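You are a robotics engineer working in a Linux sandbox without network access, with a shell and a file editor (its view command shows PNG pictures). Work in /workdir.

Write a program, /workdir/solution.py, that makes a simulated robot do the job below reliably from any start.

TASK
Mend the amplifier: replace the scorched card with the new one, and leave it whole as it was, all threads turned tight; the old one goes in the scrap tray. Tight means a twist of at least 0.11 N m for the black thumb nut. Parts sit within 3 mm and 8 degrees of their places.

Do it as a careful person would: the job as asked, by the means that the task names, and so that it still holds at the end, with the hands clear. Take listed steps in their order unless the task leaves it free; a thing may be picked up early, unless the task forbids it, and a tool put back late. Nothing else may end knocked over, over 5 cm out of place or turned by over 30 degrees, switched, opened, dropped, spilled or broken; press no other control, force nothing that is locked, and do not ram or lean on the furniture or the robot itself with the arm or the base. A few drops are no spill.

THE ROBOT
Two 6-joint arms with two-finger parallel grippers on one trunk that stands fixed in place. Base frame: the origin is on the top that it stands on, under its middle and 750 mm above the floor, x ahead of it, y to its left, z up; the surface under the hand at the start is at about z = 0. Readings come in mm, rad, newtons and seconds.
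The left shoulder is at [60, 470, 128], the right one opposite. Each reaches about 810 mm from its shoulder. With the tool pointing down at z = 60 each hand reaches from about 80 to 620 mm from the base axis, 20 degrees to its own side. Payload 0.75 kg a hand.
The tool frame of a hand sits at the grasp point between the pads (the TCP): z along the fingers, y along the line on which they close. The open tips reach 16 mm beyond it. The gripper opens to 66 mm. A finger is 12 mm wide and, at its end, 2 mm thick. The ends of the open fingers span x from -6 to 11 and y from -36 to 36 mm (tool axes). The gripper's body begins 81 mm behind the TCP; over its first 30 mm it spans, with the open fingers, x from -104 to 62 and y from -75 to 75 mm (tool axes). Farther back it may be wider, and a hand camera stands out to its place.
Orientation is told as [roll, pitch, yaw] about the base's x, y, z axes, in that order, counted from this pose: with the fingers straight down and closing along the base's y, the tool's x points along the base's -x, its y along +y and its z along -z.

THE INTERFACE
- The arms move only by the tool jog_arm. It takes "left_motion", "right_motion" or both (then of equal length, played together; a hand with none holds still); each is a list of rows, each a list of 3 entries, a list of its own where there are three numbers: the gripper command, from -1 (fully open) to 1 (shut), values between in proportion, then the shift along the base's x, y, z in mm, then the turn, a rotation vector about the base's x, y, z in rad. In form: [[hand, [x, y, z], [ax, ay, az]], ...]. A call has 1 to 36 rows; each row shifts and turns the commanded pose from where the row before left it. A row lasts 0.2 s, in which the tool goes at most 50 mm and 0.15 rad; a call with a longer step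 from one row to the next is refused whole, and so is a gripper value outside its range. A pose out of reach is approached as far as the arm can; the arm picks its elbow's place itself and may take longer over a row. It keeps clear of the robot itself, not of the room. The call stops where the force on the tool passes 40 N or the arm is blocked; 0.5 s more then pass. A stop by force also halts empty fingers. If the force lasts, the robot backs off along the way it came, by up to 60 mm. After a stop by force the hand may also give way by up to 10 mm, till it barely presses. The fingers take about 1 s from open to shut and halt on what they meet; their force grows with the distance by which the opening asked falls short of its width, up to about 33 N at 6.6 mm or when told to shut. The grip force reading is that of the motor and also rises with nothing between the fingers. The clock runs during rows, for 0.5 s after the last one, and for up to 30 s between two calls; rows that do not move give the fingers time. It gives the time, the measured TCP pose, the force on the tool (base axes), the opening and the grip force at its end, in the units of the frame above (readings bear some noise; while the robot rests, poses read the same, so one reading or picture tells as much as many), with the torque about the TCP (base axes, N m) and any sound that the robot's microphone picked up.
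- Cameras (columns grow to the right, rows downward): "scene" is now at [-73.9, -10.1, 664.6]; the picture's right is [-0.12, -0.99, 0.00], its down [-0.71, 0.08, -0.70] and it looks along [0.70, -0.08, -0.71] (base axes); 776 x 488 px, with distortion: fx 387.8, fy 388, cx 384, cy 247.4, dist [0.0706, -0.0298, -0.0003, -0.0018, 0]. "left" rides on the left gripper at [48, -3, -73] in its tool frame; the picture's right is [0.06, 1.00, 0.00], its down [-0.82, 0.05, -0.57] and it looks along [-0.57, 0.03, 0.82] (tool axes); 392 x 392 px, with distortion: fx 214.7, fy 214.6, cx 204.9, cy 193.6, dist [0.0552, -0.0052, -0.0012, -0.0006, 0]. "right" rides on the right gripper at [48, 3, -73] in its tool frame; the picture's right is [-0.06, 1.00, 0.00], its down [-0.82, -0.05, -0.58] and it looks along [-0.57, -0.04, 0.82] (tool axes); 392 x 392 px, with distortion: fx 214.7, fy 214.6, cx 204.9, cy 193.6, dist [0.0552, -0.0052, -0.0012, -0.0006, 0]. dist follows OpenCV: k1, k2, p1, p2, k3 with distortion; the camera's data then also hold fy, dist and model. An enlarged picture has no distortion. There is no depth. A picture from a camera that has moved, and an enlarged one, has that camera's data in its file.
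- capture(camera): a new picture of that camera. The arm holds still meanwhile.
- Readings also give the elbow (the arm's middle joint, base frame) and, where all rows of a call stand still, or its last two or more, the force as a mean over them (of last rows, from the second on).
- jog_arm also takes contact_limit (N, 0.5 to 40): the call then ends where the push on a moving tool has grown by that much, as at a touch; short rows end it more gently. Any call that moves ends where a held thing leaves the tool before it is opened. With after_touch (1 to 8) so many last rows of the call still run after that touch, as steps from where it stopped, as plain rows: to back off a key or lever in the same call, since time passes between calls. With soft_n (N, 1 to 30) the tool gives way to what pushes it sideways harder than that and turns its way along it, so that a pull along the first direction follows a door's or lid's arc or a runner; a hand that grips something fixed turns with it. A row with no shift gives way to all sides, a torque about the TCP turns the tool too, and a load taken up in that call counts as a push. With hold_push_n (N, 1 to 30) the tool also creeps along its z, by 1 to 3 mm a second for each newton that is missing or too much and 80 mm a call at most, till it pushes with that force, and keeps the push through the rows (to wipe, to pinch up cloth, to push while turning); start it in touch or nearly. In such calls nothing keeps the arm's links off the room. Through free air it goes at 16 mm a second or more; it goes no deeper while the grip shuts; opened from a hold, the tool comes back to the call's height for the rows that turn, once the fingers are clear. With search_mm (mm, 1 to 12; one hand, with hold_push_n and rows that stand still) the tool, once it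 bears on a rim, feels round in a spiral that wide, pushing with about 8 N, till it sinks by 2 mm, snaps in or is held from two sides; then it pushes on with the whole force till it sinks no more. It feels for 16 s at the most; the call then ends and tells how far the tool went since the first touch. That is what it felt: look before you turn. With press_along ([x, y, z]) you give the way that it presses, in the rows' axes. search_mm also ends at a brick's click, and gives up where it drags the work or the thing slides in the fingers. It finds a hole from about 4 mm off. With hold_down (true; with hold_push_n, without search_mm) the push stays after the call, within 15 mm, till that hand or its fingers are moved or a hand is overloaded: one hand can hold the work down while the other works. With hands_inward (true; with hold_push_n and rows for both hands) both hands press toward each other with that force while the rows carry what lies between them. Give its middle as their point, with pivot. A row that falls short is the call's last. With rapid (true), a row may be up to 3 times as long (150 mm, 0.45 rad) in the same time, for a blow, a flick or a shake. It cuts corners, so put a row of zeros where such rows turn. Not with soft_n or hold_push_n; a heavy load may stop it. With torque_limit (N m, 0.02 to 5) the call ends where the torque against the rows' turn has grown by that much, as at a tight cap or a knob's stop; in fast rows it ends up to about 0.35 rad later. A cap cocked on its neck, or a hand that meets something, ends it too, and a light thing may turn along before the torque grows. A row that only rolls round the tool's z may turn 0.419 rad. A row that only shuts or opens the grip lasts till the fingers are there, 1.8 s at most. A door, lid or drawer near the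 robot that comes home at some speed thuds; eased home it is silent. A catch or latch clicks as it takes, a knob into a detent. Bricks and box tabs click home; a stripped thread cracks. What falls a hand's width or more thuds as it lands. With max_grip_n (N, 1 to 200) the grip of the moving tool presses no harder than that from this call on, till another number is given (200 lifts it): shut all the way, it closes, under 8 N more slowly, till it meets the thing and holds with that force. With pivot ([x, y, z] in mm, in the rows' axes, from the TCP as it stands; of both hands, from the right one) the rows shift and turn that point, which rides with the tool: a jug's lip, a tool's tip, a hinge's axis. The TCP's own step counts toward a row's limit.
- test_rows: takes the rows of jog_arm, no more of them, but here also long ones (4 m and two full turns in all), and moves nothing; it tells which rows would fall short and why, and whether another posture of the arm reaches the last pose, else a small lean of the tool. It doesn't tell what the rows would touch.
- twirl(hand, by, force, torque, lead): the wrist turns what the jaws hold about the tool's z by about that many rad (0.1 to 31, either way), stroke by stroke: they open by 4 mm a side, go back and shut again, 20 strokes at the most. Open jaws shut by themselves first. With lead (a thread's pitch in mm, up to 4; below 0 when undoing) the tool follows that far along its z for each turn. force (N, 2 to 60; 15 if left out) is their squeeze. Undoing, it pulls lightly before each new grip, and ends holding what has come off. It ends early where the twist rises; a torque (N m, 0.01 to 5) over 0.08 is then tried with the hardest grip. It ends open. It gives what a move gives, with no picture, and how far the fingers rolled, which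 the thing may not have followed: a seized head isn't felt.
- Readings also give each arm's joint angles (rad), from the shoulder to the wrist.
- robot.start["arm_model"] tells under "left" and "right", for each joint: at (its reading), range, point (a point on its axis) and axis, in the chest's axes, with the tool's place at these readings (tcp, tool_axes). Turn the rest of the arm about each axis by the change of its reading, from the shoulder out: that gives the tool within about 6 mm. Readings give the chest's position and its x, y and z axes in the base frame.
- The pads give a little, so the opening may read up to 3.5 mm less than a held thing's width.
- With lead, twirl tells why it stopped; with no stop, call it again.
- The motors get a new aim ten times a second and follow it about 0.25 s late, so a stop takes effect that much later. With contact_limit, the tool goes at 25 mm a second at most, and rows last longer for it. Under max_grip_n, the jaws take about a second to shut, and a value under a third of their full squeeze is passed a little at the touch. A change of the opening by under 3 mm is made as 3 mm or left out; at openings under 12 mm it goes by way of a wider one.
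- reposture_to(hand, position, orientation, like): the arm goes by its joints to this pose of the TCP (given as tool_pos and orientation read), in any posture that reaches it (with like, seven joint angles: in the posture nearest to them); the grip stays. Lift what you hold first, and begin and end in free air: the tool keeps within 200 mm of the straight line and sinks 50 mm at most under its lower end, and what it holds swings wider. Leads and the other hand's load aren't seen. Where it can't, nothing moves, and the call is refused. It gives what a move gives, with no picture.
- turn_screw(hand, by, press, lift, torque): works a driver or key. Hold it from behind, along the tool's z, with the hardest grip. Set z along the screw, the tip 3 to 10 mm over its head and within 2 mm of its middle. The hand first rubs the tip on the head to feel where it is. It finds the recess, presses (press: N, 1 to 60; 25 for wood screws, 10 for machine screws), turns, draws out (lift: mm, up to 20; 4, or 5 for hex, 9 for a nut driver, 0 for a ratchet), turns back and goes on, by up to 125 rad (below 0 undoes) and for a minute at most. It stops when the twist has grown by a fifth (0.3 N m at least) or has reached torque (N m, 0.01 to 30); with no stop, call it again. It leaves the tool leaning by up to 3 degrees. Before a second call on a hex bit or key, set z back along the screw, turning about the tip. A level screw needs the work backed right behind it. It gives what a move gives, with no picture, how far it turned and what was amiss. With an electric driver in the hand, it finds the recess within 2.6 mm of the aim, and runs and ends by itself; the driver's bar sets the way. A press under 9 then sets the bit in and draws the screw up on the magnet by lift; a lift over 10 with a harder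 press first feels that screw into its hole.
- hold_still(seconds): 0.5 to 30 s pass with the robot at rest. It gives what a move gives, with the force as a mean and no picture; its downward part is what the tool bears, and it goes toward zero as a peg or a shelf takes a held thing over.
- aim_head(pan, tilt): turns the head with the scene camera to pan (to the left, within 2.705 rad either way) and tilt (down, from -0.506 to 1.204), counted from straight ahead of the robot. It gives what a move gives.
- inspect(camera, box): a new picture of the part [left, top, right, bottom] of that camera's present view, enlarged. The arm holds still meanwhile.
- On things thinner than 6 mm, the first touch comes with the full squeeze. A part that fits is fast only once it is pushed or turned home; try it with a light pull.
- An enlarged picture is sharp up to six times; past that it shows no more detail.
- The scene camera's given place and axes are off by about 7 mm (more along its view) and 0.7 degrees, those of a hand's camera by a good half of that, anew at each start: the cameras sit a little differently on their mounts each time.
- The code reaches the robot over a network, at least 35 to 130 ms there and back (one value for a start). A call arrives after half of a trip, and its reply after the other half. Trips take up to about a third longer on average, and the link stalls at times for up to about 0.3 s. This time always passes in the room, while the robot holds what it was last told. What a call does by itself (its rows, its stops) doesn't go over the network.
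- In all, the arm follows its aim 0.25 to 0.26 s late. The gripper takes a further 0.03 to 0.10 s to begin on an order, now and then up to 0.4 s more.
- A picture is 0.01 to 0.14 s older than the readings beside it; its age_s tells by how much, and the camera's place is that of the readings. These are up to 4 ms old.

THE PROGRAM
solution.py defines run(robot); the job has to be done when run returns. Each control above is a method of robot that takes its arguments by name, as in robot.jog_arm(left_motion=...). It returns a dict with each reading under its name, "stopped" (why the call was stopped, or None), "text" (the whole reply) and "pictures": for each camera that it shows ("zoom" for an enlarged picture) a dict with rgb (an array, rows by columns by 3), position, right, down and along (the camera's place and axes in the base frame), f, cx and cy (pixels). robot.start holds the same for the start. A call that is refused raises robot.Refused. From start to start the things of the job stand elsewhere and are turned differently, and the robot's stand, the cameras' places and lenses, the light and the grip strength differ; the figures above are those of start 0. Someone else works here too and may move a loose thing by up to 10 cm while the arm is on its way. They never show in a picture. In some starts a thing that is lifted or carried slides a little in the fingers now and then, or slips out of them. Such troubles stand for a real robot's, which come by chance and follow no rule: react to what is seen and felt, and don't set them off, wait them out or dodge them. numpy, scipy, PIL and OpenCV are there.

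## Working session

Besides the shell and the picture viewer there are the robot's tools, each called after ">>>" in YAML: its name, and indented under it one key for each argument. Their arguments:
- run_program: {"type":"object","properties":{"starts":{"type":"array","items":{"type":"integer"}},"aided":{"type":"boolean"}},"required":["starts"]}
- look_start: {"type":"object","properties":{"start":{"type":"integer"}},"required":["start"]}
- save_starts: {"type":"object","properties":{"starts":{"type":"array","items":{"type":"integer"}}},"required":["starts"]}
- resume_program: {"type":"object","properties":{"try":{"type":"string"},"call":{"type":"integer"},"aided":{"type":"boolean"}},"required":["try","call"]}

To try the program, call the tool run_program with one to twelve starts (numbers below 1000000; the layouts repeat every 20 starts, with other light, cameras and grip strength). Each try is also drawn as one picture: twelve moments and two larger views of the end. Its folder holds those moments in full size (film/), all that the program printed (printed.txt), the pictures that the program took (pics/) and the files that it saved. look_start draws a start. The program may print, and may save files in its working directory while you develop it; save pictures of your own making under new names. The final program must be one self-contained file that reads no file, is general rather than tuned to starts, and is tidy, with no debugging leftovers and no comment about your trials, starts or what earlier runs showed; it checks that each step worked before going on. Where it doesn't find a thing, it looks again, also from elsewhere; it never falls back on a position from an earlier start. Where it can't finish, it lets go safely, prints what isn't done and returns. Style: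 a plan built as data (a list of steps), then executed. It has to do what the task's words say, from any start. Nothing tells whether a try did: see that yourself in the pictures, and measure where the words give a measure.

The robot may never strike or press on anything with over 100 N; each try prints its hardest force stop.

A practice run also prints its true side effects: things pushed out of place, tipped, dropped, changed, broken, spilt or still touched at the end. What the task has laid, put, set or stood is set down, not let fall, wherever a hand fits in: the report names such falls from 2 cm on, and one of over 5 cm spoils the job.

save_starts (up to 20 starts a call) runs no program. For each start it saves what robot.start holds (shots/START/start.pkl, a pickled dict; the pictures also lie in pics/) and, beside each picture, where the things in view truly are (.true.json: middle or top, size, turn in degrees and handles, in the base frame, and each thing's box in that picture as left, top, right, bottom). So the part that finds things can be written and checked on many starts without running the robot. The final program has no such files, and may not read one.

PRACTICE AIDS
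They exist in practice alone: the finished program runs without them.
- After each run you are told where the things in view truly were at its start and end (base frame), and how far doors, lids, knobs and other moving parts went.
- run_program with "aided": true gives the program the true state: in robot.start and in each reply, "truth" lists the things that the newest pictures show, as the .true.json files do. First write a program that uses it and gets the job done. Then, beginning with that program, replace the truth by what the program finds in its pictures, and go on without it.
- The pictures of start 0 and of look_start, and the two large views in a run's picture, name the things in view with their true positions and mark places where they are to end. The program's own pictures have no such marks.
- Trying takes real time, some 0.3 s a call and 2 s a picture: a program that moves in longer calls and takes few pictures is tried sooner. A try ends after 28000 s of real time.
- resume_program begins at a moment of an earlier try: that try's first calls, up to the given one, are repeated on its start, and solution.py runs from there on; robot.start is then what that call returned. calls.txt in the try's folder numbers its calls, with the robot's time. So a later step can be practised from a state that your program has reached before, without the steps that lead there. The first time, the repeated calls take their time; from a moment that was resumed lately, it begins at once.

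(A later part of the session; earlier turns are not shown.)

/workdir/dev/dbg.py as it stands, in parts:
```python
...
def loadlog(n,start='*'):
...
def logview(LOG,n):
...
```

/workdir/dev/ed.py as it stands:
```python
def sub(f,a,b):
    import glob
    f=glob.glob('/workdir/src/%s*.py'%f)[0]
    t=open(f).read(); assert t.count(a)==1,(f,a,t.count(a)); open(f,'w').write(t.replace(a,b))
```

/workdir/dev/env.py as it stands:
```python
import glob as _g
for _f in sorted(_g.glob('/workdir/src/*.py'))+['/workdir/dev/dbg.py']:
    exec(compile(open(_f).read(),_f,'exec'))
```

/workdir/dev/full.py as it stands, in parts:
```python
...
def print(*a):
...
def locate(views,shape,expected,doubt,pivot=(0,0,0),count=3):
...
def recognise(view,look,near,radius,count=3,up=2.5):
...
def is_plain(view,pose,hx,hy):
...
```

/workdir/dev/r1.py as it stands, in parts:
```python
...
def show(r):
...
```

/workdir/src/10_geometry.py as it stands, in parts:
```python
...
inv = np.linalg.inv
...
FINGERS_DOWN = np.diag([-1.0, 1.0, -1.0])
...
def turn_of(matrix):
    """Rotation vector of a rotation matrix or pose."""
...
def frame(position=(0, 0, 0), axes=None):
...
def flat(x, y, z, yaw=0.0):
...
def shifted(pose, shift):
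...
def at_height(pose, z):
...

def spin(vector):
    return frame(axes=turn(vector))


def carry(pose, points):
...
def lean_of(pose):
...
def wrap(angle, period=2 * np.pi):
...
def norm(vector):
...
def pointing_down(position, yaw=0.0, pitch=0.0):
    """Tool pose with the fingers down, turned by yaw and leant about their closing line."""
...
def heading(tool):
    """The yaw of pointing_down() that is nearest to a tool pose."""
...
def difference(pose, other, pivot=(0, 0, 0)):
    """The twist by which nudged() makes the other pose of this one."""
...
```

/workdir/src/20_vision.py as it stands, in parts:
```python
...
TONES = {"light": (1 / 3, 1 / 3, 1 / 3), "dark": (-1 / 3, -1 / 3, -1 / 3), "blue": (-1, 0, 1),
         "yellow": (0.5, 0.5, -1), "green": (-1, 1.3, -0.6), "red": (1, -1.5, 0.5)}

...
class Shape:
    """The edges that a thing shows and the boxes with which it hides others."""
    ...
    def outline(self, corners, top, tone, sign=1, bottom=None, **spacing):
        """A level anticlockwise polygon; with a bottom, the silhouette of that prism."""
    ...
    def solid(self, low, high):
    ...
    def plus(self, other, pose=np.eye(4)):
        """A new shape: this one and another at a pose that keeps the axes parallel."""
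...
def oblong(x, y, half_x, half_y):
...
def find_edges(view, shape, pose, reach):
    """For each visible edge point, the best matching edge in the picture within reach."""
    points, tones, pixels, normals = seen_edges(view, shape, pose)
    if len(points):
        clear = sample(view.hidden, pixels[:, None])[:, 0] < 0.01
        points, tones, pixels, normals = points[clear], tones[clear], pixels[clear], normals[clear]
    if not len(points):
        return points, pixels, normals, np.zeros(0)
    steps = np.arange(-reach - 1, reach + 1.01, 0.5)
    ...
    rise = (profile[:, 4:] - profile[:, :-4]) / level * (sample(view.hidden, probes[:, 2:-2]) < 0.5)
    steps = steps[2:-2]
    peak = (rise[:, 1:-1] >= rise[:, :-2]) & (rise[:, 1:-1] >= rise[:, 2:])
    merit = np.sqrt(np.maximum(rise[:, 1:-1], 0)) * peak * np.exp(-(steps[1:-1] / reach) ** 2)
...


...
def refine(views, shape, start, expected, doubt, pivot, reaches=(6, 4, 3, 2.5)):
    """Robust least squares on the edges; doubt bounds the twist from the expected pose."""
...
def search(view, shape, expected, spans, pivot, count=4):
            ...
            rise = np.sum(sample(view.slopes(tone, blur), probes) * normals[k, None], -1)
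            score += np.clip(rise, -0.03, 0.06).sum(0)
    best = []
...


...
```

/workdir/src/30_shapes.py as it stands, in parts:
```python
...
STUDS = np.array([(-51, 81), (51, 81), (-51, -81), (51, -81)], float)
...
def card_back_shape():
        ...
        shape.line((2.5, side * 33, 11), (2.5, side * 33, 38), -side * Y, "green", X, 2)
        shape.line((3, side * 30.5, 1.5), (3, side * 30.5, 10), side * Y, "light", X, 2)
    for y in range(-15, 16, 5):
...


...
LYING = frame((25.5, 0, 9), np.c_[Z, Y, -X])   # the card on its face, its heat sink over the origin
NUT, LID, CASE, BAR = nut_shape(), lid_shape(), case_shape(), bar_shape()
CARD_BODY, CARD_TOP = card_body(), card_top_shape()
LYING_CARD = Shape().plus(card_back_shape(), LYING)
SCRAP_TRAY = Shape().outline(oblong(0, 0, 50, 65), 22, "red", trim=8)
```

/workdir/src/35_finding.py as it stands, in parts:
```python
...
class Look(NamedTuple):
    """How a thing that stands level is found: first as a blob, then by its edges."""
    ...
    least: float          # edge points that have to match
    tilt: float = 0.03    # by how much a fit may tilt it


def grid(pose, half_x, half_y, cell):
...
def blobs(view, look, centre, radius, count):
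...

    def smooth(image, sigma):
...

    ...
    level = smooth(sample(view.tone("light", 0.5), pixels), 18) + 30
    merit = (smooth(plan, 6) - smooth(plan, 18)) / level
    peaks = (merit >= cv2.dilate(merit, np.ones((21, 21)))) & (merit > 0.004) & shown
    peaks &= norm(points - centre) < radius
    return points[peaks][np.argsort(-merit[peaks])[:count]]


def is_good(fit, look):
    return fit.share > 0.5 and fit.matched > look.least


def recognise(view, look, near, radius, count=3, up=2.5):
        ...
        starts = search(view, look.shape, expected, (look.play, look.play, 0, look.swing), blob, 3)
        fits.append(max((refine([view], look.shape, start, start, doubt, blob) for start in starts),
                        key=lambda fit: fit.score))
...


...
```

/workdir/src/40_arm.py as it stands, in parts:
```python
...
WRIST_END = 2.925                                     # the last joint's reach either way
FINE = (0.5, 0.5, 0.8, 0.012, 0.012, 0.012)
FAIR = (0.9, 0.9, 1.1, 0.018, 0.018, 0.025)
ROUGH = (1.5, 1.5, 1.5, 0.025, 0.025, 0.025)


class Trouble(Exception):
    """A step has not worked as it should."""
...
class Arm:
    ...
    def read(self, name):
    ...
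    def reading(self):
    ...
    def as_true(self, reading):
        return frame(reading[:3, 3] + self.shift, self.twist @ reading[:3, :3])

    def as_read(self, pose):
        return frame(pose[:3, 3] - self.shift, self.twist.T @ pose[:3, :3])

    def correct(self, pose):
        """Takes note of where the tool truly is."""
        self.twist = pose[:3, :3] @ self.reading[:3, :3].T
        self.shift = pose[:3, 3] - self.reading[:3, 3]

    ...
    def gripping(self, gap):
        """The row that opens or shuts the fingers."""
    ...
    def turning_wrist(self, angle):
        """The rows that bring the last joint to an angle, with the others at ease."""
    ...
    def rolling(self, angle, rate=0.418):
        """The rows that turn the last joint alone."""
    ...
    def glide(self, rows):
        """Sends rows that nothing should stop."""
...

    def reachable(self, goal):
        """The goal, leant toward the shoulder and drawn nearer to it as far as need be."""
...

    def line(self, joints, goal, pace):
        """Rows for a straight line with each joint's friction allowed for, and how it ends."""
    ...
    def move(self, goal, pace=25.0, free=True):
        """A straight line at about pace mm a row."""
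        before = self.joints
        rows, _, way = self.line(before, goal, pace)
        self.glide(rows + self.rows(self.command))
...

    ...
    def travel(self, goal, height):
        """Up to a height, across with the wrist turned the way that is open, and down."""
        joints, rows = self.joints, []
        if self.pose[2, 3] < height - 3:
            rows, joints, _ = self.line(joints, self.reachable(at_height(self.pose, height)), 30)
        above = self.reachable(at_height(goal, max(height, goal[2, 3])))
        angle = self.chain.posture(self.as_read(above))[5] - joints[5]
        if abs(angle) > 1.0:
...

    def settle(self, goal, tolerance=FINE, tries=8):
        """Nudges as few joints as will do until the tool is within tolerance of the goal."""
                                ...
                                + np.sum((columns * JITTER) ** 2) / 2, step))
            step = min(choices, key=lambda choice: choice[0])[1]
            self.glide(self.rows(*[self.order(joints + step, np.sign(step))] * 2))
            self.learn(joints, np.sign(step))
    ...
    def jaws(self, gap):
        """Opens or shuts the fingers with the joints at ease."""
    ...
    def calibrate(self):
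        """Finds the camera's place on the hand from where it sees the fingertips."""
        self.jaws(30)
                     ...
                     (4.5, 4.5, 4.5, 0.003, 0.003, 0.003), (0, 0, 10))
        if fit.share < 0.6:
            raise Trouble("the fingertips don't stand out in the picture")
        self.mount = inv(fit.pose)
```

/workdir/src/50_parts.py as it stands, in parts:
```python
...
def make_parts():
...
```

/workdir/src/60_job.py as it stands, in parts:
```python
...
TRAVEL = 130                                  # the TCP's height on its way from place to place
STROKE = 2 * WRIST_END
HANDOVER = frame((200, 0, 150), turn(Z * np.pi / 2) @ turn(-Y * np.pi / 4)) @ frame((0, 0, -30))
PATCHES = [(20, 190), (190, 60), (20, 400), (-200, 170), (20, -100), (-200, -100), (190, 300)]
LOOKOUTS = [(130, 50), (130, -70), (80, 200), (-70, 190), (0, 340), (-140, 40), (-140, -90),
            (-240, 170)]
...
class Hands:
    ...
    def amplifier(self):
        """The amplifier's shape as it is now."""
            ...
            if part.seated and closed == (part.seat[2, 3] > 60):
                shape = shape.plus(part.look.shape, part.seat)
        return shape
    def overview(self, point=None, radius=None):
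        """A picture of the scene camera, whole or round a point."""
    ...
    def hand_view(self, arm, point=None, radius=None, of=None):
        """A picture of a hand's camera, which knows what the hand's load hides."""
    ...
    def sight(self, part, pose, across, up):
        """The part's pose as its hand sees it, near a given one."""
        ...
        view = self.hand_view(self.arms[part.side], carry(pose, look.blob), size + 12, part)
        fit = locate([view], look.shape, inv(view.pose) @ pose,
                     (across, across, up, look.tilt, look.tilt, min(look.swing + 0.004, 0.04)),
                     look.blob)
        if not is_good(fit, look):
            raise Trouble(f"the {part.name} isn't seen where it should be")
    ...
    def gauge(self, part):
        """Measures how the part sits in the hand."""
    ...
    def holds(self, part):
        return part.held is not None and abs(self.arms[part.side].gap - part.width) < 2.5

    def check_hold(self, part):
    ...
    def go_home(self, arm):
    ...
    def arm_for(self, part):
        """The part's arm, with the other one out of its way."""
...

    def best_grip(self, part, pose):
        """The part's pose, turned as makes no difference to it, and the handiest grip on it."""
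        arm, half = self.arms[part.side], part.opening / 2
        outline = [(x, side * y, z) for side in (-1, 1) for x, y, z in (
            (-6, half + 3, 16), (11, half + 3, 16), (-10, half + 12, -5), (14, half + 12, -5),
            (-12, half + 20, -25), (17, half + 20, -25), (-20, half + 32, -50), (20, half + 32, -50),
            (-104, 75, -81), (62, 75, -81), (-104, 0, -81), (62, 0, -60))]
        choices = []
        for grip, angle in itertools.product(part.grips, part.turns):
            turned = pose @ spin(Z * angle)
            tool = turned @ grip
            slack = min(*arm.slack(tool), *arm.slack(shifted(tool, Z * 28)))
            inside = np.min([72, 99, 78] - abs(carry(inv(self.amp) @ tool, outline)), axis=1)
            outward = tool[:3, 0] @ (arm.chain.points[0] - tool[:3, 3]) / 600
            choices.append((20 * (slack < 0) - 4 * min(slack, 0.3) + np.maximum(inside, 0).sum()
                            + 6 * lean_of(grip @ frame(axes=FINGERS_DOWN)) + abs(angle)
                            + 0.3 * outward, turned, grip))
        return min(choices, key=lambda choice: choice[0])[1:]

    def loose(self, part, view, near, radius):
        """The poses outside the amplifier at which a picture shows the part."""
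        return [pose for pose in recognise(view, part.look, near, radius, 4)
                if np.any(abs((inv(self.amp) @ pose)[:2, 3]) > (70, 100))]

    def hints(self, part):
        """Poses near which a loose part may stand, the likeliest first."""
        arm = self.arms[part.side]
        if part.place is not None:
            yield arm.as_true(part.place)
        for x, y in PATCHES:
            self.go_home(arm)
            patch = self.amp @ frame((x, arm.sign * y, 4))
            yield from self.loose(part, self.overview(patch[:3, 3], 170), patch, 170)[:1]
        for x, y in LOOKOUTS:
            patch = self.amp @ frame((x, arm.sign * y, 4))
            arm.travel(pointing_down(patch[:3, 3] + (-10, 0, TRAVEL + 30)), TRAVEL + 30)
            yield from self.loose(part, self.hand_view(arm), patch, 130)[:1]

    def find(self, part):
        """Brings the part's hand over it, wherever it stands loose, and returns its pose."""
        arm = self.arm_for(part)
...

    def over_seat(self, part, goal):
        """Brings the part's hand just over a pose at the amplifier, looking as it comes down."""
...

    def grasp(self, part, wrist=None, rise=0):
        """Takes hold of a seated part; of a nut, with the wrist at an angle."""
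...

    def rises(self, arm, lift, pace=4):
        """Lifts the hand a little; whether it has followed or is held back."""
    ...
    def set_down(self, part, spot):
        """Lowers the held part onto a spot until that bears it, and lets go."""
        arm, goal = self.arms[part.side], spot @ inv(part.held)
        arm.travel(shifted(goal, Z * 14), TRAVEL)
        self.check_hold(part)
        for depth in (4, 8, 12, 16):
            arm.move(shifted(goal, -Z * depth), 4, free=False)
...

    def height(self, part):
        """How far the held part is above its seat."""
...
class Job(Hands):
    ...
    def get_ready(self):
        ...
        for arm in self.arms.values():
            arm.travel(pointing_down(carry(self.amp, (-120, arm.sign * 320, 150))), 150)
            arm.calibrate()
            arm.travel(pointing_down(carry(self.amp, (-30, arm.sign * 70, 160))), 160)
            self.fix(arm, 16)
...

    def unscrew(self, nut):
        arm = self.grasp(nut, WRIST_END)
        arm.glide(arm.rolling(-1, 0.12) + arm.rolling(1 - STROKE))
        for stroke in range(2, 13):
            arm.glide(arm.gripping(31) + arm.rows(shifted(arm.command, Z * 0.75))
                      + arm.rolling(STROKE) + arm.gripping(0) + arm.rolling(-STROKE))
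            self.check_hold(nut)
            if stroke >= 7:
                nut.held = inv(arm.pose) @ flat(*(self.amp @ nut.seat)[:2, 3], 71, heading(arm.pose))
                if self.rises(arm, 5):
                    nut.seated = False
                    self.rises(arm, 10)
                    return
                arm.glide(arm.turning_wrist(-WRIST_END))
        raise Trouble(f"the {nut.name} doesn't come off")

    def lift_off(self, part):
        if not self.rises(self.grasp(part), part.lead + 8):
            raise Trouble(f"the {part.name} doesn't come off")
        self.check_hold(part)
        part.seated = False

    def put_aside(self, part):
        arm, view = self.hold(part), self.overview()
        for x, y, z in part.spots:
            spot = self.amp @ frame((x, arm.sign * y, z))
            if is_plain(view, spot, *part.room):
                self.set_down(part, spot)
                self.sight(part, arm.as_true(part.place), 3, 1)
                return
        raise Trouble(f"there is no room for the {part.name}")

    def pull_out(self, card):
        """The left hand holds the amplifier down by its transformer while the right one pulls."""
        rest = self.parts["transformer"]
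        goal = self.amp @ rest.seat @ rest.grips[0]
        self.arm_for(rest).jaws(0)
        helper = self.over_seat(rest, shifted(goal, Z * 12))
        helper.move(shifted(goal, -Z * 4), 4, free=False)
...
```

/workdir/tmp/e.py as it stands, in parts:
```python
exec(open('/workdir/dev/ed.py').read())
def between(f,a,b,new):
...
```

View /workdir/tmp/a.png

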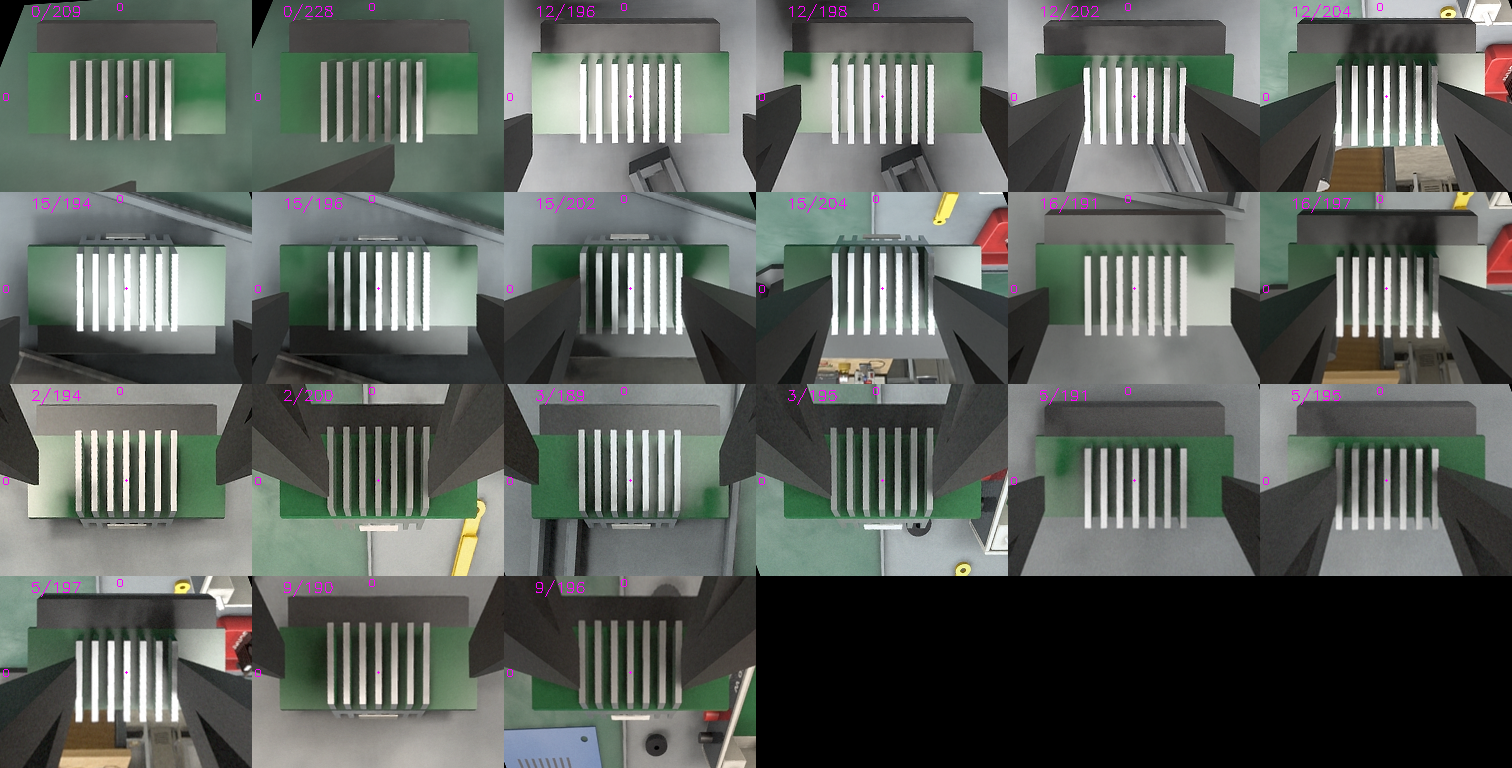

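```bash
cd /workdir; cat > tmp/p.py <<'E'
exec(open('/workdir/dev/ed.py').read())
sub('20','''         "yellow": (0.5, 0.5, -1), "green": (-1, 1.3, -0.6), "red": (1, -1.5, 0.5)}''',
'''         "yellow": (0.5, 0.5, -1), "green": (-1, 1.3, -0.6), "red": (1, -1.5, 0.5),
         "either": (1 / 3, 1 / 3, 1 / 3)}     # for edges that may be lighter on either side''')
sub('20','''    steps = steps[2:-2]
''','''    rise[tones == "either"] = abs(rise[tones == "either"])
    steps = steps[2:-2]
''')
sub('20','''            score += np.clip(rise, -0.03, 0.06).sum(0)''','''            score += np.clip(abs(rise) if tone == "either" else rise, -0.03, 0.06).sum(0)''')
E
python3 tmp/p.py
cat > tmp/flip.py <<'E'
exec(open('/workdir/dev/env.py').read())
import glob
look=make_parts()['lying card'].look
def shp(step):
    shape = Shape().solid((2.5, -14, 13.3), (8.4, 14, 37.7)).solid((1, -32, 0.5), (2, 32, 37.5))
    shape.line((2.5, -33, 11), (2.5, 33, 11), Z, "green", X, 2)
    shape.line((3, -28.5, 0), (3, 28.5, 0), -Z, "either", X + 0.7 * Z, step)
    shape.line((-2, -27, 0), (-2, 27, 0), -X, "either", -Z - 0.25*X, step)
    for side in (-1, 1):
        shape.line((2.5, side * 17, 38), (2.5, side * 33, 38), -Z, "green", X, 2)
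        shape.line((2.5, side * 33, 11), (2.5, side * 33, 38), -side * Y, "green", X, 2)
        shape.line((3, side * 30.5, 1.5), (3, side * 30.5, 10), side * Y, "either", X, step)
    for y in range(-15, 16, 5):
        for side, end in ((-1, 13), (1, 38)):
            shape.line((9, y + side, 13), (9, y + side, 38), -side * Y, "light", X, 4, 2)
            shape.line((9, y - 0.5, end), (9, y + 0.5, end), -side * Z, "light", X)
    shape.outline(oblong(-7, 0, 2.1, 7.1), 38.3, "light", step=step*.7)
    return Shape().plus(shape,LYING)
S=[shp(2),shp(1.2)]
for f in sorted(glob.glob('/workdir/runs/02[0-3]_*/log.pkl')):
    st,L=pickle.load(open(f,'rb'))
    for n,c,kw,r,rd in L:
        if r.get('who','').endswith('lying card'):
            v=logview(L,n); out=[]
            for sh in S:
                for a in (0,np.pi):
                    fit=locate([v],sh,r['fit']@spin(Z*a),(2,2,2,.06,.06,.04),look.blob)
                    out.append('%3d/%.2f=%3d'%(fit.matched,fit.share,fit.score))
            print(f.split('/')[-2][9:],n,r['who'][:5],'  '.join(out))
E
python3 tmp/flip.py
```

```text
0 192 hold:  90/0.44= 39   63/0.32= 20  100/0.43= 43   63/0.29= 18
0 209 hold: 166/0.79=132  117/0.50= 58  186/0.79=146  120/0.43= 51
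0 211 hold:  69/0.34= 23   45/0.22= 10   63/0.27= 17   55/0.23= 12
0 226 hold: 155/0.74=114  114/0.49= 55  168/0.71=120  119/0.43= 51
0 228 hold: 144/0.69= 99  115/0.57= 65  153/0.65= 99  123/0.53= 65
12 196 hold: 129/0.64= 82  114/0.54= 61  143/0.62= 89  121/0.45= 54
12 198 hold: 116/0.61= 71  103/0.52= 53  132/0.61= 81  105/0.44= 46
12 202 gauge  98/0.60= 58   79/0.51= 40  122/0.64= 77   82/0.44= 36
12 204 gauge 103/0.63= 65   83/0.53= 43  123/0.65= 80   91/0.48= 44
15 194 hold: 122/0.58= 71  120/0.54= 65  125/0.53= 65  148/0.56= 82
15 196 hold: 120/0.62= 75  130/0.64= 83  122/0.56= 68  146/0.60= 88
15 202 gauge 103/0.63= 65  107/0.69= 73  105/0.55= 58  118/0.63= 74
15 204 gauge  99/0.60= 59  100/0.65= 65  100/0.43= 43  113/0.61= 69
15 218 gauge 101/0.62= 62  100/0.64= 64   99/0.42= 42  112/0.60= 66
15 232 gauge 103/0.62= 64   96/0.62= 59  101/0.43= 43  112/0.60= 67
15 246 gauge 100/0.61= 61  101/0.65= 65  100/0.53= 53  113/0.60= 68
16 189 hold: 139/0.68= 94  116/0.51= 59  137/0.59= 81  116/0.43= 50
16 191 hold: 131/0.69= 90  104/0.53= 55  132/0.61= 80  104/0.44= 45
16 195 gauge 105/0.64= 67   83/0.53= 44  119/0.63= 74   77/0.41= 31
16 197 gauge  98/0.59= 58   83/0.53= 44  106/0.56= 59   86/0.46= 39
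2 192 hold: 132/0.64= 84  122/0.62= 75  182/0.72=131  122/0.55= 66
2 194 hold: 134/0.68= 91  115/0.61= 70  175/0.72=126  115/0.54= 61
2 198 gauge  99/0.63= 63  101/0.63= 64  139/0.74=103  101/0.54= 55
2 200 gauge  99/0.63= 62  100/0.54= 54  146/0.77=112  101/0.44= 44
3 187 hold: 131/0.61= 80  120/0.59= 71  176/0.68=120  116/0.51= 59
3 189 hold: 126/0.63= 79  119/0.63= 74  173/0.71=122  121/0.56= 68
3 193 gauge 110/0.71= 78   98/0.62= 61  139/0.74=103   99/0.53= 53
3 195 gauge 102/0.67= 68   98/0.52= 51  146/0.78=114   99/0.43= 43
5 189 hold: 134/0.65= 87  108/0.51= 55  142/0.62= 88  109/0.43= 46
5 191 hold: 131/0.69= 91  110/0.56= 61  142/0.65= 92  110/0.46= 51
5 195 gauge 102/0.62= 64   85/0.55= 47  121/0.64= 77   86/0.46= 39
5 197 gauge  92/0.56= 51   89/0.57= 51  110/0.58= 63   97/0.51= 50
9 188 hold: 152/0.69=104  138/0.66= 90  182/0.69=125  138/0.58= 80
9 190 hold: 134/0.67= 89  120/0.64= 76  168/0.69=115  120/0.56= 67
9 194 gauge 109/0.70= 76   91/0.49= 44  138/0.74=102   91/0.40= 36
9 196 gauge 105/0.68= 71  103/0.64= 66  116/0.61= 70  104/0.56= 58
```

```bash
cd /workdir; cat > tmp/v.py <<'E'
exec(open('/workdir/dev/env.py').read())
def tr(r,key): return [(t['centre'],t['yaw'],t['tilt']) for t in r.get('truth',[]) if key in t['name'] and 'centre' in t]
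st,L=loadlog(23,3)
for n,c,kw,r,rd in L:
    if 266<=n<=277 and c=='jog_arm': print(n,len(kw.get('left_motion',[])),r['time_s'],r['left_tool_pos'],r['left_finger_gap'],tr(r,'lid'),(r['stopped'] or '')[:200],r.get('heard'))
for s,key,a,b,side in ((9,'lid',255,272,'right'),(0,'new card',184,194,'left')):
    st,L=loadlog(23,s); print()
    for n,c,kw,r,rd in L:
        if a<=n<=b: print(n,c,r.get('time_s'),r.get(side+'_tool_pos'),tr(r,key))
E
python3 tmp/v.py | cut -c1-330; grep -h "gauge" runs/023_start*/out.txt | awk '{gsub(/[\[\]]/," ");print}' | awk '{n=NF; m=0; for(i=n-5;i<=n;i++){v=$i<0?-$i:$i; if(v>m)m=v}; if(m>2.5)print}'; cat runs/023_start3/calls.txt | sed -n 270,274p | cut -c1-200
```

```text
266 5 542.4 [98.5, 188.7, 53.6] 0.0 [([103.0, 191.0, 13.0], -91.0, 0)] stopped in row 5 (left hand): the held thing left the tool; the commanded pose is now the measured one None
267 2 543.8 [98.4, 188.6, 53.5] 36.0 [([103.0, 191.0, 13.0], -91.0, 0)]  None
268 5 545.4 [98.0, 189.3, 77.9] 36.0 [([103.0, 191.0, 13.0], -91.0, 0)]  None
269 6 547.2 [98.0, 190.4, 152.1] 36.0 [([103.0, 191.0, 13.0], -91.0, 0)]  None
270 16 551.0 [226.4, 448.9, 192.8] 36.0 [([103.0, 191.0, 13.0], -91.0, 0)]  None
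272 0 552.8 [226.1, 446.6, 193.1] 36.0 [([103.0, 191.0, 13.0], -91.0, 0)]  None
273 0 554.4 [226.1, 446.5, 193.2] 36.0 [([103.0, 191.0, 13.0], -91.0, 0)]  None
274 0 555.3 [226.0, 446.5, 193.2] 36.0 [([103.0, 191.0, 13.0], -91.0, 0)]  None
277 12 559.5 [337.2, 12.7, 133.0] 36.0 [([103.0, 191.0, 13.0], -91.0, 0)]  None

255 jog_arm 521.9 [341.9, -33.3, 102.9] [([101.0, -200.0, 13.0], -88.0, 0)]
256 capture None None [([101.0, -200.0, 13.0], -88.0, 0)]
257 jog_arm 523.1 [341.5, -34.2, 102.5] [([101.0, -200.0, 13.0], -88.0, 0)]
258 jog_arm 526.0 [103.2, -201.0, 201.2] [([101.0, -200.0, 13.0], -88.0, 0)]
259 inspect None None [([101.0, -200.0, 13.0], -88.0, 0)]
260 jog_arm 529.9 [234.7, -455.4, 196.0] [([101.0, -200.0, 13.0], -88.0, 0)]
261 inspect None None [([101.0, -200.0, 13.0], -88.0, 0)]
262 inspect None None [([101.0, -200.0, 13.0], -88.0, 0)]
263 inspect None None [([101.0, -200.0, 13.0], -88.0, 0)]
264 inspect None None [([101.0, -200.0, 13.0], -88.0, 0)]
265 jog_arm 536.2 [100.6, -199.4, 204.9] [([101.0, -200.0, 13.0], -88.0, 0)]
266 inspect None None [([101.0, -200.0, 13.0], -88.0, 0)]
267 jog_arm 538.9 [98.9, -209.5, 56.8] [([10.0, -187.0, 13.0], -93.0, 0)]
268 inspect None None [([9.0, -186.0, 13.0], -93.0, 0)]
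269 jog_arm 540.1 [98.9, -209.7, 56.6] [([5.0, -186.0, 13.0], -93.0, 0)]
270 jog_arm 541.7 [98.7, -210.0, 56.4] [([5.0, -186.0, 13.0], -93.0, 0)]
271 jog_arm 542.7 [98.7, -210.1, 56.1] [([5.0, -186.0, 13.0], -93.0, 0)]
272 reposture_to 543.6 [98.6, -210.2, 56.0] [([5.0, -186.0, 13.0], -93.0, 0)]

184 capture None None [([509.0, 78.0, 9.0], 171.0, 90)]
185 jog_arm 429.9 [215.8, 452.7, 188.4] [([509.0, 78.0, 9.0], 171.0, 90)]
186 jog_arm 431.5 [215.8, 452.6, 188.5] [([509.0, 78.0, 9.0], 171.0, 90)]
187 inspect None None [([509.0, 78.0, 9.0], 171.0, 90)]
188 inspect None None [([509.0, 78.0, 9.0], 171.0, 90)]
189 jog_arm 439.9 [509.4, 90.4, 137.1] [([509.0, 78.0, 9.0], 171.0, 90)]
190 inspect None None [([509.0, 78.0, 9.0], 171.0, 90)]
191 jog_arm 444.7 [514.8, 99.7, 59.7] [([537.0, 65.0, 9.0], 173.0, 90)]
192 inspect None None [([537.0, 65.0, 9.0], 173.0, 90)]
193 jog_arm 446.0 [514.4, 100.2, 60.1] [([537.0, 65.0, 9.0], 173.0, 90)]
194 jog_arm 447.6 [516.3, 109.7, 83.9] [([537.0, 65.0, 9.0], 173.0, 90)]
202   gauge:lying card 97 0.59   0.2  0.6  0.9 -0.3  3.7  0.2 
204   gauge:lying card 104 0.63  -0.8  0.  -0.2 -0.3 -4.7  0.2 
202   gauge:lying card 104 0.63   0.7 -0.7 -0.2 -0.6 -2.8  0.1 
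200   gauge:lying card 103 0.78   0.6  0.  -1.6  0.5  3.2  0.2 
219   gauge:new card 133 0.82  -0.1 -1.2 -5.9  3.4  0.4 -0.1 
270 551.0 s jog_arm
271 551.8 s reposture_to
272 552.8 s jog_arm
273 554.4 s jog_arm
274 555.3 s jog_arm
```

```bash
cd /workdir; cp -r src tmp/src_023; cat > tmp/p.py <<'E'
exec(open('/workdir/dev/ed.py').read())
# ---- geometry
sub('10','''def spin(vector):''','''def backed(tool, way):
    """The tool pose drawn back along its fingers."""
    return tool @ frame((0, 0, -way))


def spin(vector):''')
# ---- shapes
sub('30','''    shape = Shape().solid((2.5, -14, 13.3), (8.4, 14, 37.7))
    shape.line((2.5, -33, 11), (2.5, 33, 11), Z, "green", X, 2)
    shape.line((3, -28.5, 0), (3, 28.5, 0), -Z, "light", X + 0.7 * Z, 2)
''','''    shape = Shape().solid((2.5, -14, 13.3), (8.4, 14, 37.7)).solid((1, -32, 0.5), (2, 32, 37.5))
    shape.outline(oblong(-7, 0, 2.1, 7.1), 38.3, "light", step=0.85)
    shape.line((2.5, -33, 11), (2.5, 33, 11), Z, "green", X, 2)
    shape.line((3, -28.5, 0), (3, 28.5, 0), -Z, "either", X + 0.7 * Z, 1.2)
    shape.line((-2, -27, 0), (-2, 27, 0), -X, "either", -Z - 0.25 * X, 1.2)
''')
sub('30','''(3, side * 30.5, 10), side * Y, "light", X, 2)''','''(3, side * 30.5, 10), side * Y, "either", X, 1.2)''')
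# ---- finding
sub('35','''    tilt: float = 0.03    # by how much a fit may tilt it
''','''    tilt: float = 0.03    # by how much a fit may tilt it
    twins: tuple = ()     # turns about its z under which it looks much the same
''')
sub('35','''    merit = (smooth(plan, 6) - smooth(plan, 18)) / level
    peaks = (merit >= cv2.dilate(merit, np.ones((21, 21)))) & (merit > 0.004) & shown
''','''    merit = cv2.GaussianBlur((plan - smooth(plan, 18)) / level * shown, (0, 0), 6)
    peaks = (merit >= cv2.dilate(merit, np.ones((21, 21)))) & (merit > 0.004)
''')
sub('35','''    return fit.share > 0.5 and fit.matched > look.least''','''    return fit.share > (0.45 if look.twins else 0.5) and fit.matched > look.least''')
sub('35','''        fits.append(max((refine(''','''        starts += [starts[0] @ spin(Z * angle) for angle in look.twins]
        fits.append(max((refine(''')
# ---- arm
sub('40','''FINE = (''','''PADS = frame((1.8, 0, 0))                             # the true TCP, from the last joint's axis
FINE = (''')
sub('40','''        return frame(reading[:3, 3] + self.shift, self.twist @ reading[:3, :3])

    def as_read(self, pose):
        return frame(pose[:3, 3] - self.shift, self.twist.T @ pose[:3, :3])
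''','''        return frame(reading[:3, 3] + self.shift, self.twist @ reading[:3, :3]) @ PADS

    def as_read(self, pose):
        pose = pose @ inv(PADS)
        return frame(pose[:3, 3] - self.shift, self.twist.T @ pose[:3, :3])
''')
sub('40','''        self.twist = pose[:3, :3] @ self.reading[:3, :3].T
''','''        pose = pose @ inv(PADS)
        self.twist = pose[:3, :3] @ self.reading[:3, :3].T
''')
sub('40','''ROUGH = (1.5, 1.5, 1.5, 0.025, 0.025, 0.025)
''','')
sub('40','''    def reachable(self, goal):''','''    def check_reach(self, goal):
        if self.slack(goal)[0] < -0.2:
            raise Trouble("a place is out of reach")

    def reachable(self, goal):''')
sub('40','''        before = self.joints
        rows, _, way = self.line(before, goal, pace)''','''        self.check_reach(goal)
        before = self.joints
        rows, _, way = self.line(before, goal, pace)''')
sub('40','''        joints, rows = self.joints, []
        if self.pose[2, 3] < height - 3:
            rows, joints, _ = self.line(joints, self.reachable(at_height(self.pose, height)), 30)
        above = self.reachable(at_height(goal, max(height, goal[2, 3])))
        angle =''','''        self.check_reach(goal)
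        joints, rows = self.joints, []
        above = self.reachable(at_height(goal, max(height, goal[2, 3])))
        if self.pose[2, 3] < height - 3:
            rows, joints, _ = self.line(joints, self.reachable(at_height(self.pose, height)), 30)
        angle =''')
sub('40','''            step = min(choices, key=lambda choice: choice[0])[1]
''','''            step = np.clip(min(choices, key=lambda choice: choice[0])[1], -0.06, 0.06)
''')
sub('40','''        """Finds the camera's place on the hand from where it sees the fingertips."""''',
'''        """Finds the camera's place on the hand from the fingertips; returns whether they show."""''')
sub('40','''        if fit.share < 0.6:
            raise Trouble("the fingertips don't stand out in the picture")
        self.mount = inv(fit.pose)
''','''        if fit.share > 0.6:
            self.mount = inv(fit.pose)
        return fit.share > 0.6
''')
E
python3 tmp/p.py
cat > src/50_parts.py <<'E'


# --------------------------------------------------------------------- parts

NUTS = ("front left nut", "rear left nut", "front right nut", "rear right nut")


class Grip(NamedTuple):
    pose: np.ndarray              # of the tool, in the part's frame
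    width: float                  # the fingers' gap on the part
    makeshift: bool = False       # it only serves to fetch the part from an awkward place


@dataclass(eq=False)
class Part:
    """A thing of the job: how it is seen, held and seated, and where it is now."""
    name: str
    look: Look
    grips: list                   # the one for its seat comes first
    opening: float = 0            # the gap with which the fingers go round it
    turns: tuple = (0,)           # turns about its z that make no difference to it
    seat: np.ndarray = None       # its pose in the amplifier's frame
    lead: float = 0               # how far above its seat it first touches
    spots: tuple = ()             # places to put it aside at, from the amplifier, for a left hand
    room: tuple = ()              # half the size of the free patch that it needs there
    side: str = None              # the hand that deals with it
    seated: bool = False
    rise: float = 0               # how far above its seat it stands on its thread
    place: np.ndarray = None      # where its hand last knew it to stand loose, as read
    grip: Grip = None             # how its hand has taken it
    held: np.ndarray = None       # its pose in the tool's frame

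    @property
    def period(self):
        """The least turn about its z that makes no difference to it."""
        return self.turns[1] if self.turns[1:] else 2 * np.pi

    @property
    def stand(self):
        """Its pose in the amplifier's frame while it is seated."""
        return shifted(self.seat, Z * self.rise)


def pinch(height, yaw=0.0, pitch=0.0, depth=0.0, ahead=2.5):
    """A tool pose that has a point of its pads, at a depth beyond the TCP, over the origin."""
    return pointing_down((0, 0, height), yaw, pitch) @ frame((-ahead, 0, -depth))


def make_parts():
    half_turn, quarter_turns = (0, np.pi), (0, np.pi / 2, -np.pi / 2)
    upright = dict(grips=[Grip(pinch(40, -np.pi / 2, 0.3), 17)], opening=44,
                   seat=frame((0, -28, 12)), lead=8, side="right")
    nut_grips = [Grip(pinch(19, ahead=0), 20.7),
                 *[Grip(pinch(9.5, 0, pitch, 10), 20.7, True) for pitch in (0.5, -0.5)]]
    card_grips = [Grip(pinch(16 + 2.5 * abs(pitch), yaw, pitch, 12), width, pitch != 0 or width < 30)
                  for pitch in (0, 0.3, -0.3, 0.6, -0.6)
                  for yaw, width in ((0, 30.7), (np.pi, 30.7), (np.pi / 2, 24), (-np.pi / 2, 24))]
    parts = [
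        Part(name, Look(NUT, "dark", (0, 0, 10), 11, 8, 0, 14, 0.004), nut_grips, 36, quarter_turns,
             frame((*stud, 66)), 8, [(-116, y, 5) for y in range(30, 400, 60)], (13, 24), seated=True)
        for name, stud in zip(NUTS, STUDS)]
    parts += [
        Part("lid", Look(LID, "blue", (0, 0, 3), 80, 50, np.pi / 2, 60), [Grip(pinch(25), 13.5)], 36,
             half_turn, frame((0, 0, 63)), 11,
             [(-240, 170, 0), (-240, 110, 0), (-70, 230, 5), (-70, 310, 5)], (70, 100), seated=True),
        Part("bar", Look(BAR, "yellow", (0, 0, 8), 14, 30, np.pi / 2, 40, 0.01),
             [Grip(pinch(19, -np.pi / 2, 0.3), 11.7)], 36, half_turn, frame((0, -28, 51)), 9,
             [(x, y, 5) for y in (190, 310) for x in (-60, -110)], (22, 58), "right", True),
        Part("scorched card", Look(CARD_BODY, "dark", (0, 0, 20), 20, 20, np.pi, 40), **upright,
             seated=True),
        Part("new card", Look(CARD_TOP, "green", (0, 0, 38), 20, 10, np.pi, 40, 0.04), **upright),
        Part("lying card", Look(LYING_CARD, "striped", (0, 0, 17), 11, 10, np.pi, 60, 0.06, (np.pi,)),
             card_grips, 52, spots=[(x, y, 5) for y in (200, 290) for x in (-60, 0)], room=(45, 45),
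             side="left"),
        Part("transformer", None, [Grip(pinch(0, np.pi / 2, 0.6, 16, -2.6), 0)],
             seat=frame((0, 51, 43.7)), side="left"),
        Part("scrap tray", Look(SCRAP_TRAY, "red", (0, 0, 12), 50, 25, 0.6, 30), upright["grips"],
             turns=half_turn, side="right")]
    return {part.name: part for part in parts}
E
cat > tmp/p.py <<'E'
exec(open('/workdir/dev/ed.py').read())
sub('60','''STROKE = 2 * WRIST_END
''','''STROKE = 2 * WRIST_END
PITCH = 0.8 / (2 * np.pi)                     # of the studs' thread, in mm a rad
THREAD = 5.0                                  # how far a nut rises until it is free
''')
sub('60','''shape.plus(part.look.shape, part.seat)''','''shape.plus(part.look.shape, part.stand)''')
sub('60','''        fit = locate([view], look.shape, inv(view.pose) @ pose,
                     (across, across, up, look.tilt, look.tilt, min(look.swing + 0.004, 0.04)),
                     look.blob)
        if not is_good''','''        doubt = (across, across, up, look.tilt, look.tilt, min(look.swing + 0.004, 0.04))
        fit, *twins = [locate([view], look.shape, inv(view.pose) @ pose @ spin(Z * angle), doubt,
                              look.blob) for angle in (0, *look.twins)]
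        fit = max([fit] + [twin for twin in twins if twin.score > 1.08 * fit.score],
                  key=lambda fit: fit.score)
        if not is_good''')
sub('60','''abs(self.arms[part.side].gap - part.width) < 2.5''','''abs(self.arms[part.side].gap - part.grip.width) < 2.5''')
t=open('/workdir/src/60_job.py').read()
a=t.index('    def best_grip'); b=t.index('    def over_seat')
t=t[:a]+'''    def best_grip(self, part, pose):
        """The part's pose, turned as makes no difference to it, and the handiest grip on it."""
        arm, half = self.arms[part.side], part.opening / 2
        outline = [(x, side * y, z) for side in (-1, 1) for x, y, z in (
            (-6, half + 3, 16), (11, half + 3, 16), (-10, half + 12, -5), (14, half + 12, -5),
            (-12, half + 20, -25), (17, half + 20, -25), (-20, half + 32, -50), (20, half + 32, -50),
            (-104, 75, -81), (62, 75, -81), (-104, 0, -81), (62, 0, -60))]
        choices = []
        for grip, angle in itertools.product(part.grips, part.turns):
            turned = pose @ spin(Z * angle)
            tool = turned @ grip.pose
            slack = min(*arm.slack(tool), *arm.slack(backed(tool, 28)))
            inside = np.min([72, 99, 78] - abs(carry(inv(self.amp) @ tool, outline)), axis=1)
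            outward = tool[:3, 0] @ (arm.chain.points[0] - tool[:3, 3]) / 600
            choices.append((20 * (slack < 0) - 4 * min(slack, 0.3) + np.maximum(inside, 0).sum()
                            + 6 * lean_of(grip.pose @ frame(axes=FINGERS_DOWN)) + 3 * grip.makeshift
                            + abs(angle) + 0.3 * outward, turned, grip))
        return min(choices, key=lambda choice: choice[0])[1:]

    def is_at_amplifier(self, pose):
        return np.all(abs((inv(self.amp) @ pose)[:2, 3]) < (70, 100))

    def loose(self, part, view, near, radius):
        """The poses at which a picture shows the part, rather than one of its like."""
        taken = [self.amp @ other.seat if other.seated else self.arms[other.side].as_true(other.place)
                 for other in self.parts.values() if other.name in NUTS and other is not part
                 and part.name in NUTS]
        return [pose for pose in recognise(view, part.look, near, radius, 6 if taken else 4)
                if self.is_at_amplifier(pose) == (near[2, 3] > 10)
                and all(norm(pose[:2, 3] - other[:2, 3]) > 19 for other in taken)]

    def hints(self, part):
        """Poses near which a loose part may stand, the likeliest first."""
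        arm = self.arms[part.side]
        if part.place is not None:
            last = arm.as_true(part.place)
            yield last
            if self.is_at_amplifier(last):
                yield from self.loose(part, self.hand_view(arm), at_height(last, 4), 160)[:1]
        for x, y in PATCHES:
            self.go_home(arm)
            patch = self.amp @ frame((x, arm.sign * y, 4))
            yield from self.loose(part, self.overview(patch[:3, 3], 170), patch, 170)[:1]
        for x, y in LOOKOUTS:
            patch = self.amp @ frame((x, arm.sign * y, 4))
            arm.travel(arm.reachable(pointing_down(patch[:3, 3] + (-10, 0, TRAVEL + 30))), TRAVEL + 30)
            yield from self.loose(part, self.hand_view(arm), patch, 130)[:1]

    def find(self, part):
        """Brings the part's hand over it, wherever it stands loose, and returns its pose."""
        arm = self.arm_for(part)
        for pose in self.hints(part):
            for _ in range(3):
                hint, grip = self.best_grip(part, pose)
                tool = hint @ grip.pose
                way = max(TRAVEL + part.look.size - 10 - tool[2, 3], 70) / -tool[2, 2]
                arm.travel(arm.reachable(backed(tool, way)), TRAVEL)
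                view = self.hand_view(arm, carry(hint, part.look.blob), 100 + part.look.size)
                poses = self.loose(part, view, hint, 120)
                if not poses:
                    break
                pose = min(poses, key=lambda found: norm(found[:2, 3] - hint[:2, 3]) // 20)
                part.place, miss = arm.as_read(pose), difference(hint, pose)
                if norm(miss[:2]) < 25 and abs(wrap(miss[5], part.period)) < 0.4:
                    return pose
        raise Trouble(f"the {part.name} is nowhere to be seen")

    def close_on(self, part, pose, grip):
        """Goes the last way to a grip on the part and shuts the fingers."""
        arm = self.arms[part.side]
        arm.move(pose @ grip.pose, 7)
        arm.settle(pose @ grip.pose, FAIR)
        arm.jaws(0)
        part.grip, part.held = grip, inv(arm.pose) @ pose
        self.check_hold(part)

    def let_go(self, part):
        """Opens the fingers and draws them clear."""
        arm = self.arms[part.side]
        arm.jaws(part.opening)
        part.held = None
        arm.move(shifted(arm.pose, Z * 20), 10)

    def pick_up(self, part):
        """The arm that holds the loose part; picks it up if it is not in the hand."""
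        arm = self.arm_for(part)
        if not self.holds(part):
            part.held = None
            arm.jaws(part.opening)
            pose, grip = self.best_grip(part, self.find(part))
            arm.travel(backed(pose @ grip.pose, 28), TRAVEL)
            for across, up, way in ((4, 2, 12), (2, 1, 0)):
                pose = self.sight(part, pose, across, up)
                grip = min(part.grips, key=lambda grip: norm(turn_of(inv(arm.pose) @ pose @ grip.pose)))
                if way:
                    arm.move(backed(pose @ grip.pose, way), 8)
            self.close_on(part, pose, grip)
            arm.move(backed(arm.pose, 26), 7, free=False)
            self.gauge(part)
        return arm

    def hold(self, part):
        """The arm that holds the loose part in a grip that is fit for work."""
        self.pick_up(part)
        if part.grip.makeshift:
            self.put_aside(part)
        return self.pick_up(part)

'''+t[b:]
a=t.index('    def grasp'); b=t.index('    def rises')
t=t[:a]+'''    def grasp(self, part, wrist=None):
        """Takes hold of a seated part; of a nut, with the wrist at an angle."""
        seat, grip = shifted(self.amp @ part.seat, Z * part.rise / 2), part.grips[0]
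        self.arm_for(part).jaws(part.opening)
        arm = self.over_seat(part, shifted(seat @ grip.pose, Z * 18))
        if wrist is not None:
            arm.glide(arm.turning_wrist(wrist))
            seat = flat(*seat[:3, 3], heading(arm.pose))
        self.close_on(part, seat, grip)
        return arm

'''+t[b:]
a=t.index('    def put_aside'); b=t.index('    def pull_out')
t=t[:a]+t[b:]
a=t.index('    def height')
t=t[:a]+'''    def put_aside(self, part):
        """Sees to it that the part stands loose, away from the amplifier."""
        if not self.holds(part) and not self.is_at_amplifier(self.find(part)):
            return
        arm, view = self.pick_up(part), self.overview()
        for x, y, z in part.spots:
            spot = self.amp @ frame((x, arm.sign * y, z))
            if is_plain(view, spot, *part.room):
                if part.grip.makeshift:
                    spot = spot @ spin(-Z * heading(inv(part.held)))
                self.set_down(part, spot)
                self.sight(part, arm.as_true(part.place), 3, 1)
                return
        raise Trouble(f"there is no room for the {part.name}")

'''+t[a:]
open('/workdir/src/60_job.py','w').write(t)
sub('60','''        arm.travel(shifted(goal, Z * 14), TRAVEL)
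        self.check_hold(part)
''','''        if norm(arm.pose[:2, 3] - goal[:2, 3]) > 15:
            arm.travel(shifted(goal, Z * 14), TRAVEL)
        else:
            arm.move(shifted(goal, Z * 14), 15)
        self.check_hold(part)
''')
sub('60','''            arm.travel(pointing_down(carry(self.amp, (-120, arm.sign * 320, 150))), 150)
            arm.calibrate()
''','''            for x, y in ((-120, 320), (-180, 260), (-60, 360)):
                arm.travel(pointing_down(carry(self.amp, (x, arm.sign * y, 150))), 150)
                if arm.calibrate():
                    break
            else:
                raise Trouble("the fingertips don't stand out in the picture")
''')
t=open('/workdir/src/60_job.py').read()
a=t.index('    def unscrew'); b=t.index('    def pull_out')
t=t[:a]+'''    def unscrew(self, nut):
        if not nut.seated:
            return
        arm = self.grasp(nut, WRIST_END)
        rows = arm.rolling(-1, 0.12) + arm.rolling(1 - STROKE)
        while nut.rise < 2 * THREAD:
            arm.glide(rows)
            self.check_hold(nut)
            nut.rise += PITCH * STROKE
            if nut.rise > THREAD:
                nut.held = inv(arm.pose) @ flat(*(self.amp @ nut.seat)[:2, 3], nut.seat[2, 3] + THREAD,
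                                                heading(arm.pose))
                if self.rises(arm, 5):
                    nut.seated = False
                    self.rises(arm, 10)
                    return
                arm.glide(arm.turning_wrist(-WRIST_END))
            rows = (arm.gripping(31) + arm.rows(shifted(arm.command, Z * PITCH * STROKE))
                    + arm.rolling(STROKE) + arm.gripping(0) + arm.rolling(-STROKE))
        raise Trouble(f"the {nut.name} doesn't come off")

    def lift_off(self, part):
        if part.seated:
            arm = self.grasp(part)
            part.seated = False
            part.seated = not self.rises(arm, part.lead + 8)
            if part.seated:
                raise Trouble(f"the {part.name} doesn't come off")
            self.check_hold(part)

'''+t[b:]
open('/workdir/src/60_job.py','w').write(t)
sub('60','''rest.seat @ rest.grips[0]''','''rest.seat @ rest.grips[0].pose''')
E
python3 tmp/p.py; grep -n "grips\[0\]" src/60_job.py
```

```text
226:        seat, grip = shifted(self.amp @ part.seat, Z * part.rise / 2), part.grips[0]
365:        goal = self.amp @ rest.seat @ rest.grips[0].pose
407:        taker.travel(pose @ card.grips[0] @ frame((0, 0, -45)), 190)
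409:        taker.move(pose @ card.grips[0] @ frame((0, 0, -20)), 10)
411:        self.close_on(card, pose, pose @ card.grips[0])
443:                self.over_seat(part, shifted(self.amp @ part.seat @ part.grips[0], Z * 13))
490:        arm.reposture(at_height(self.amp @ nut.seat @ nut.grips[0], 112))
```

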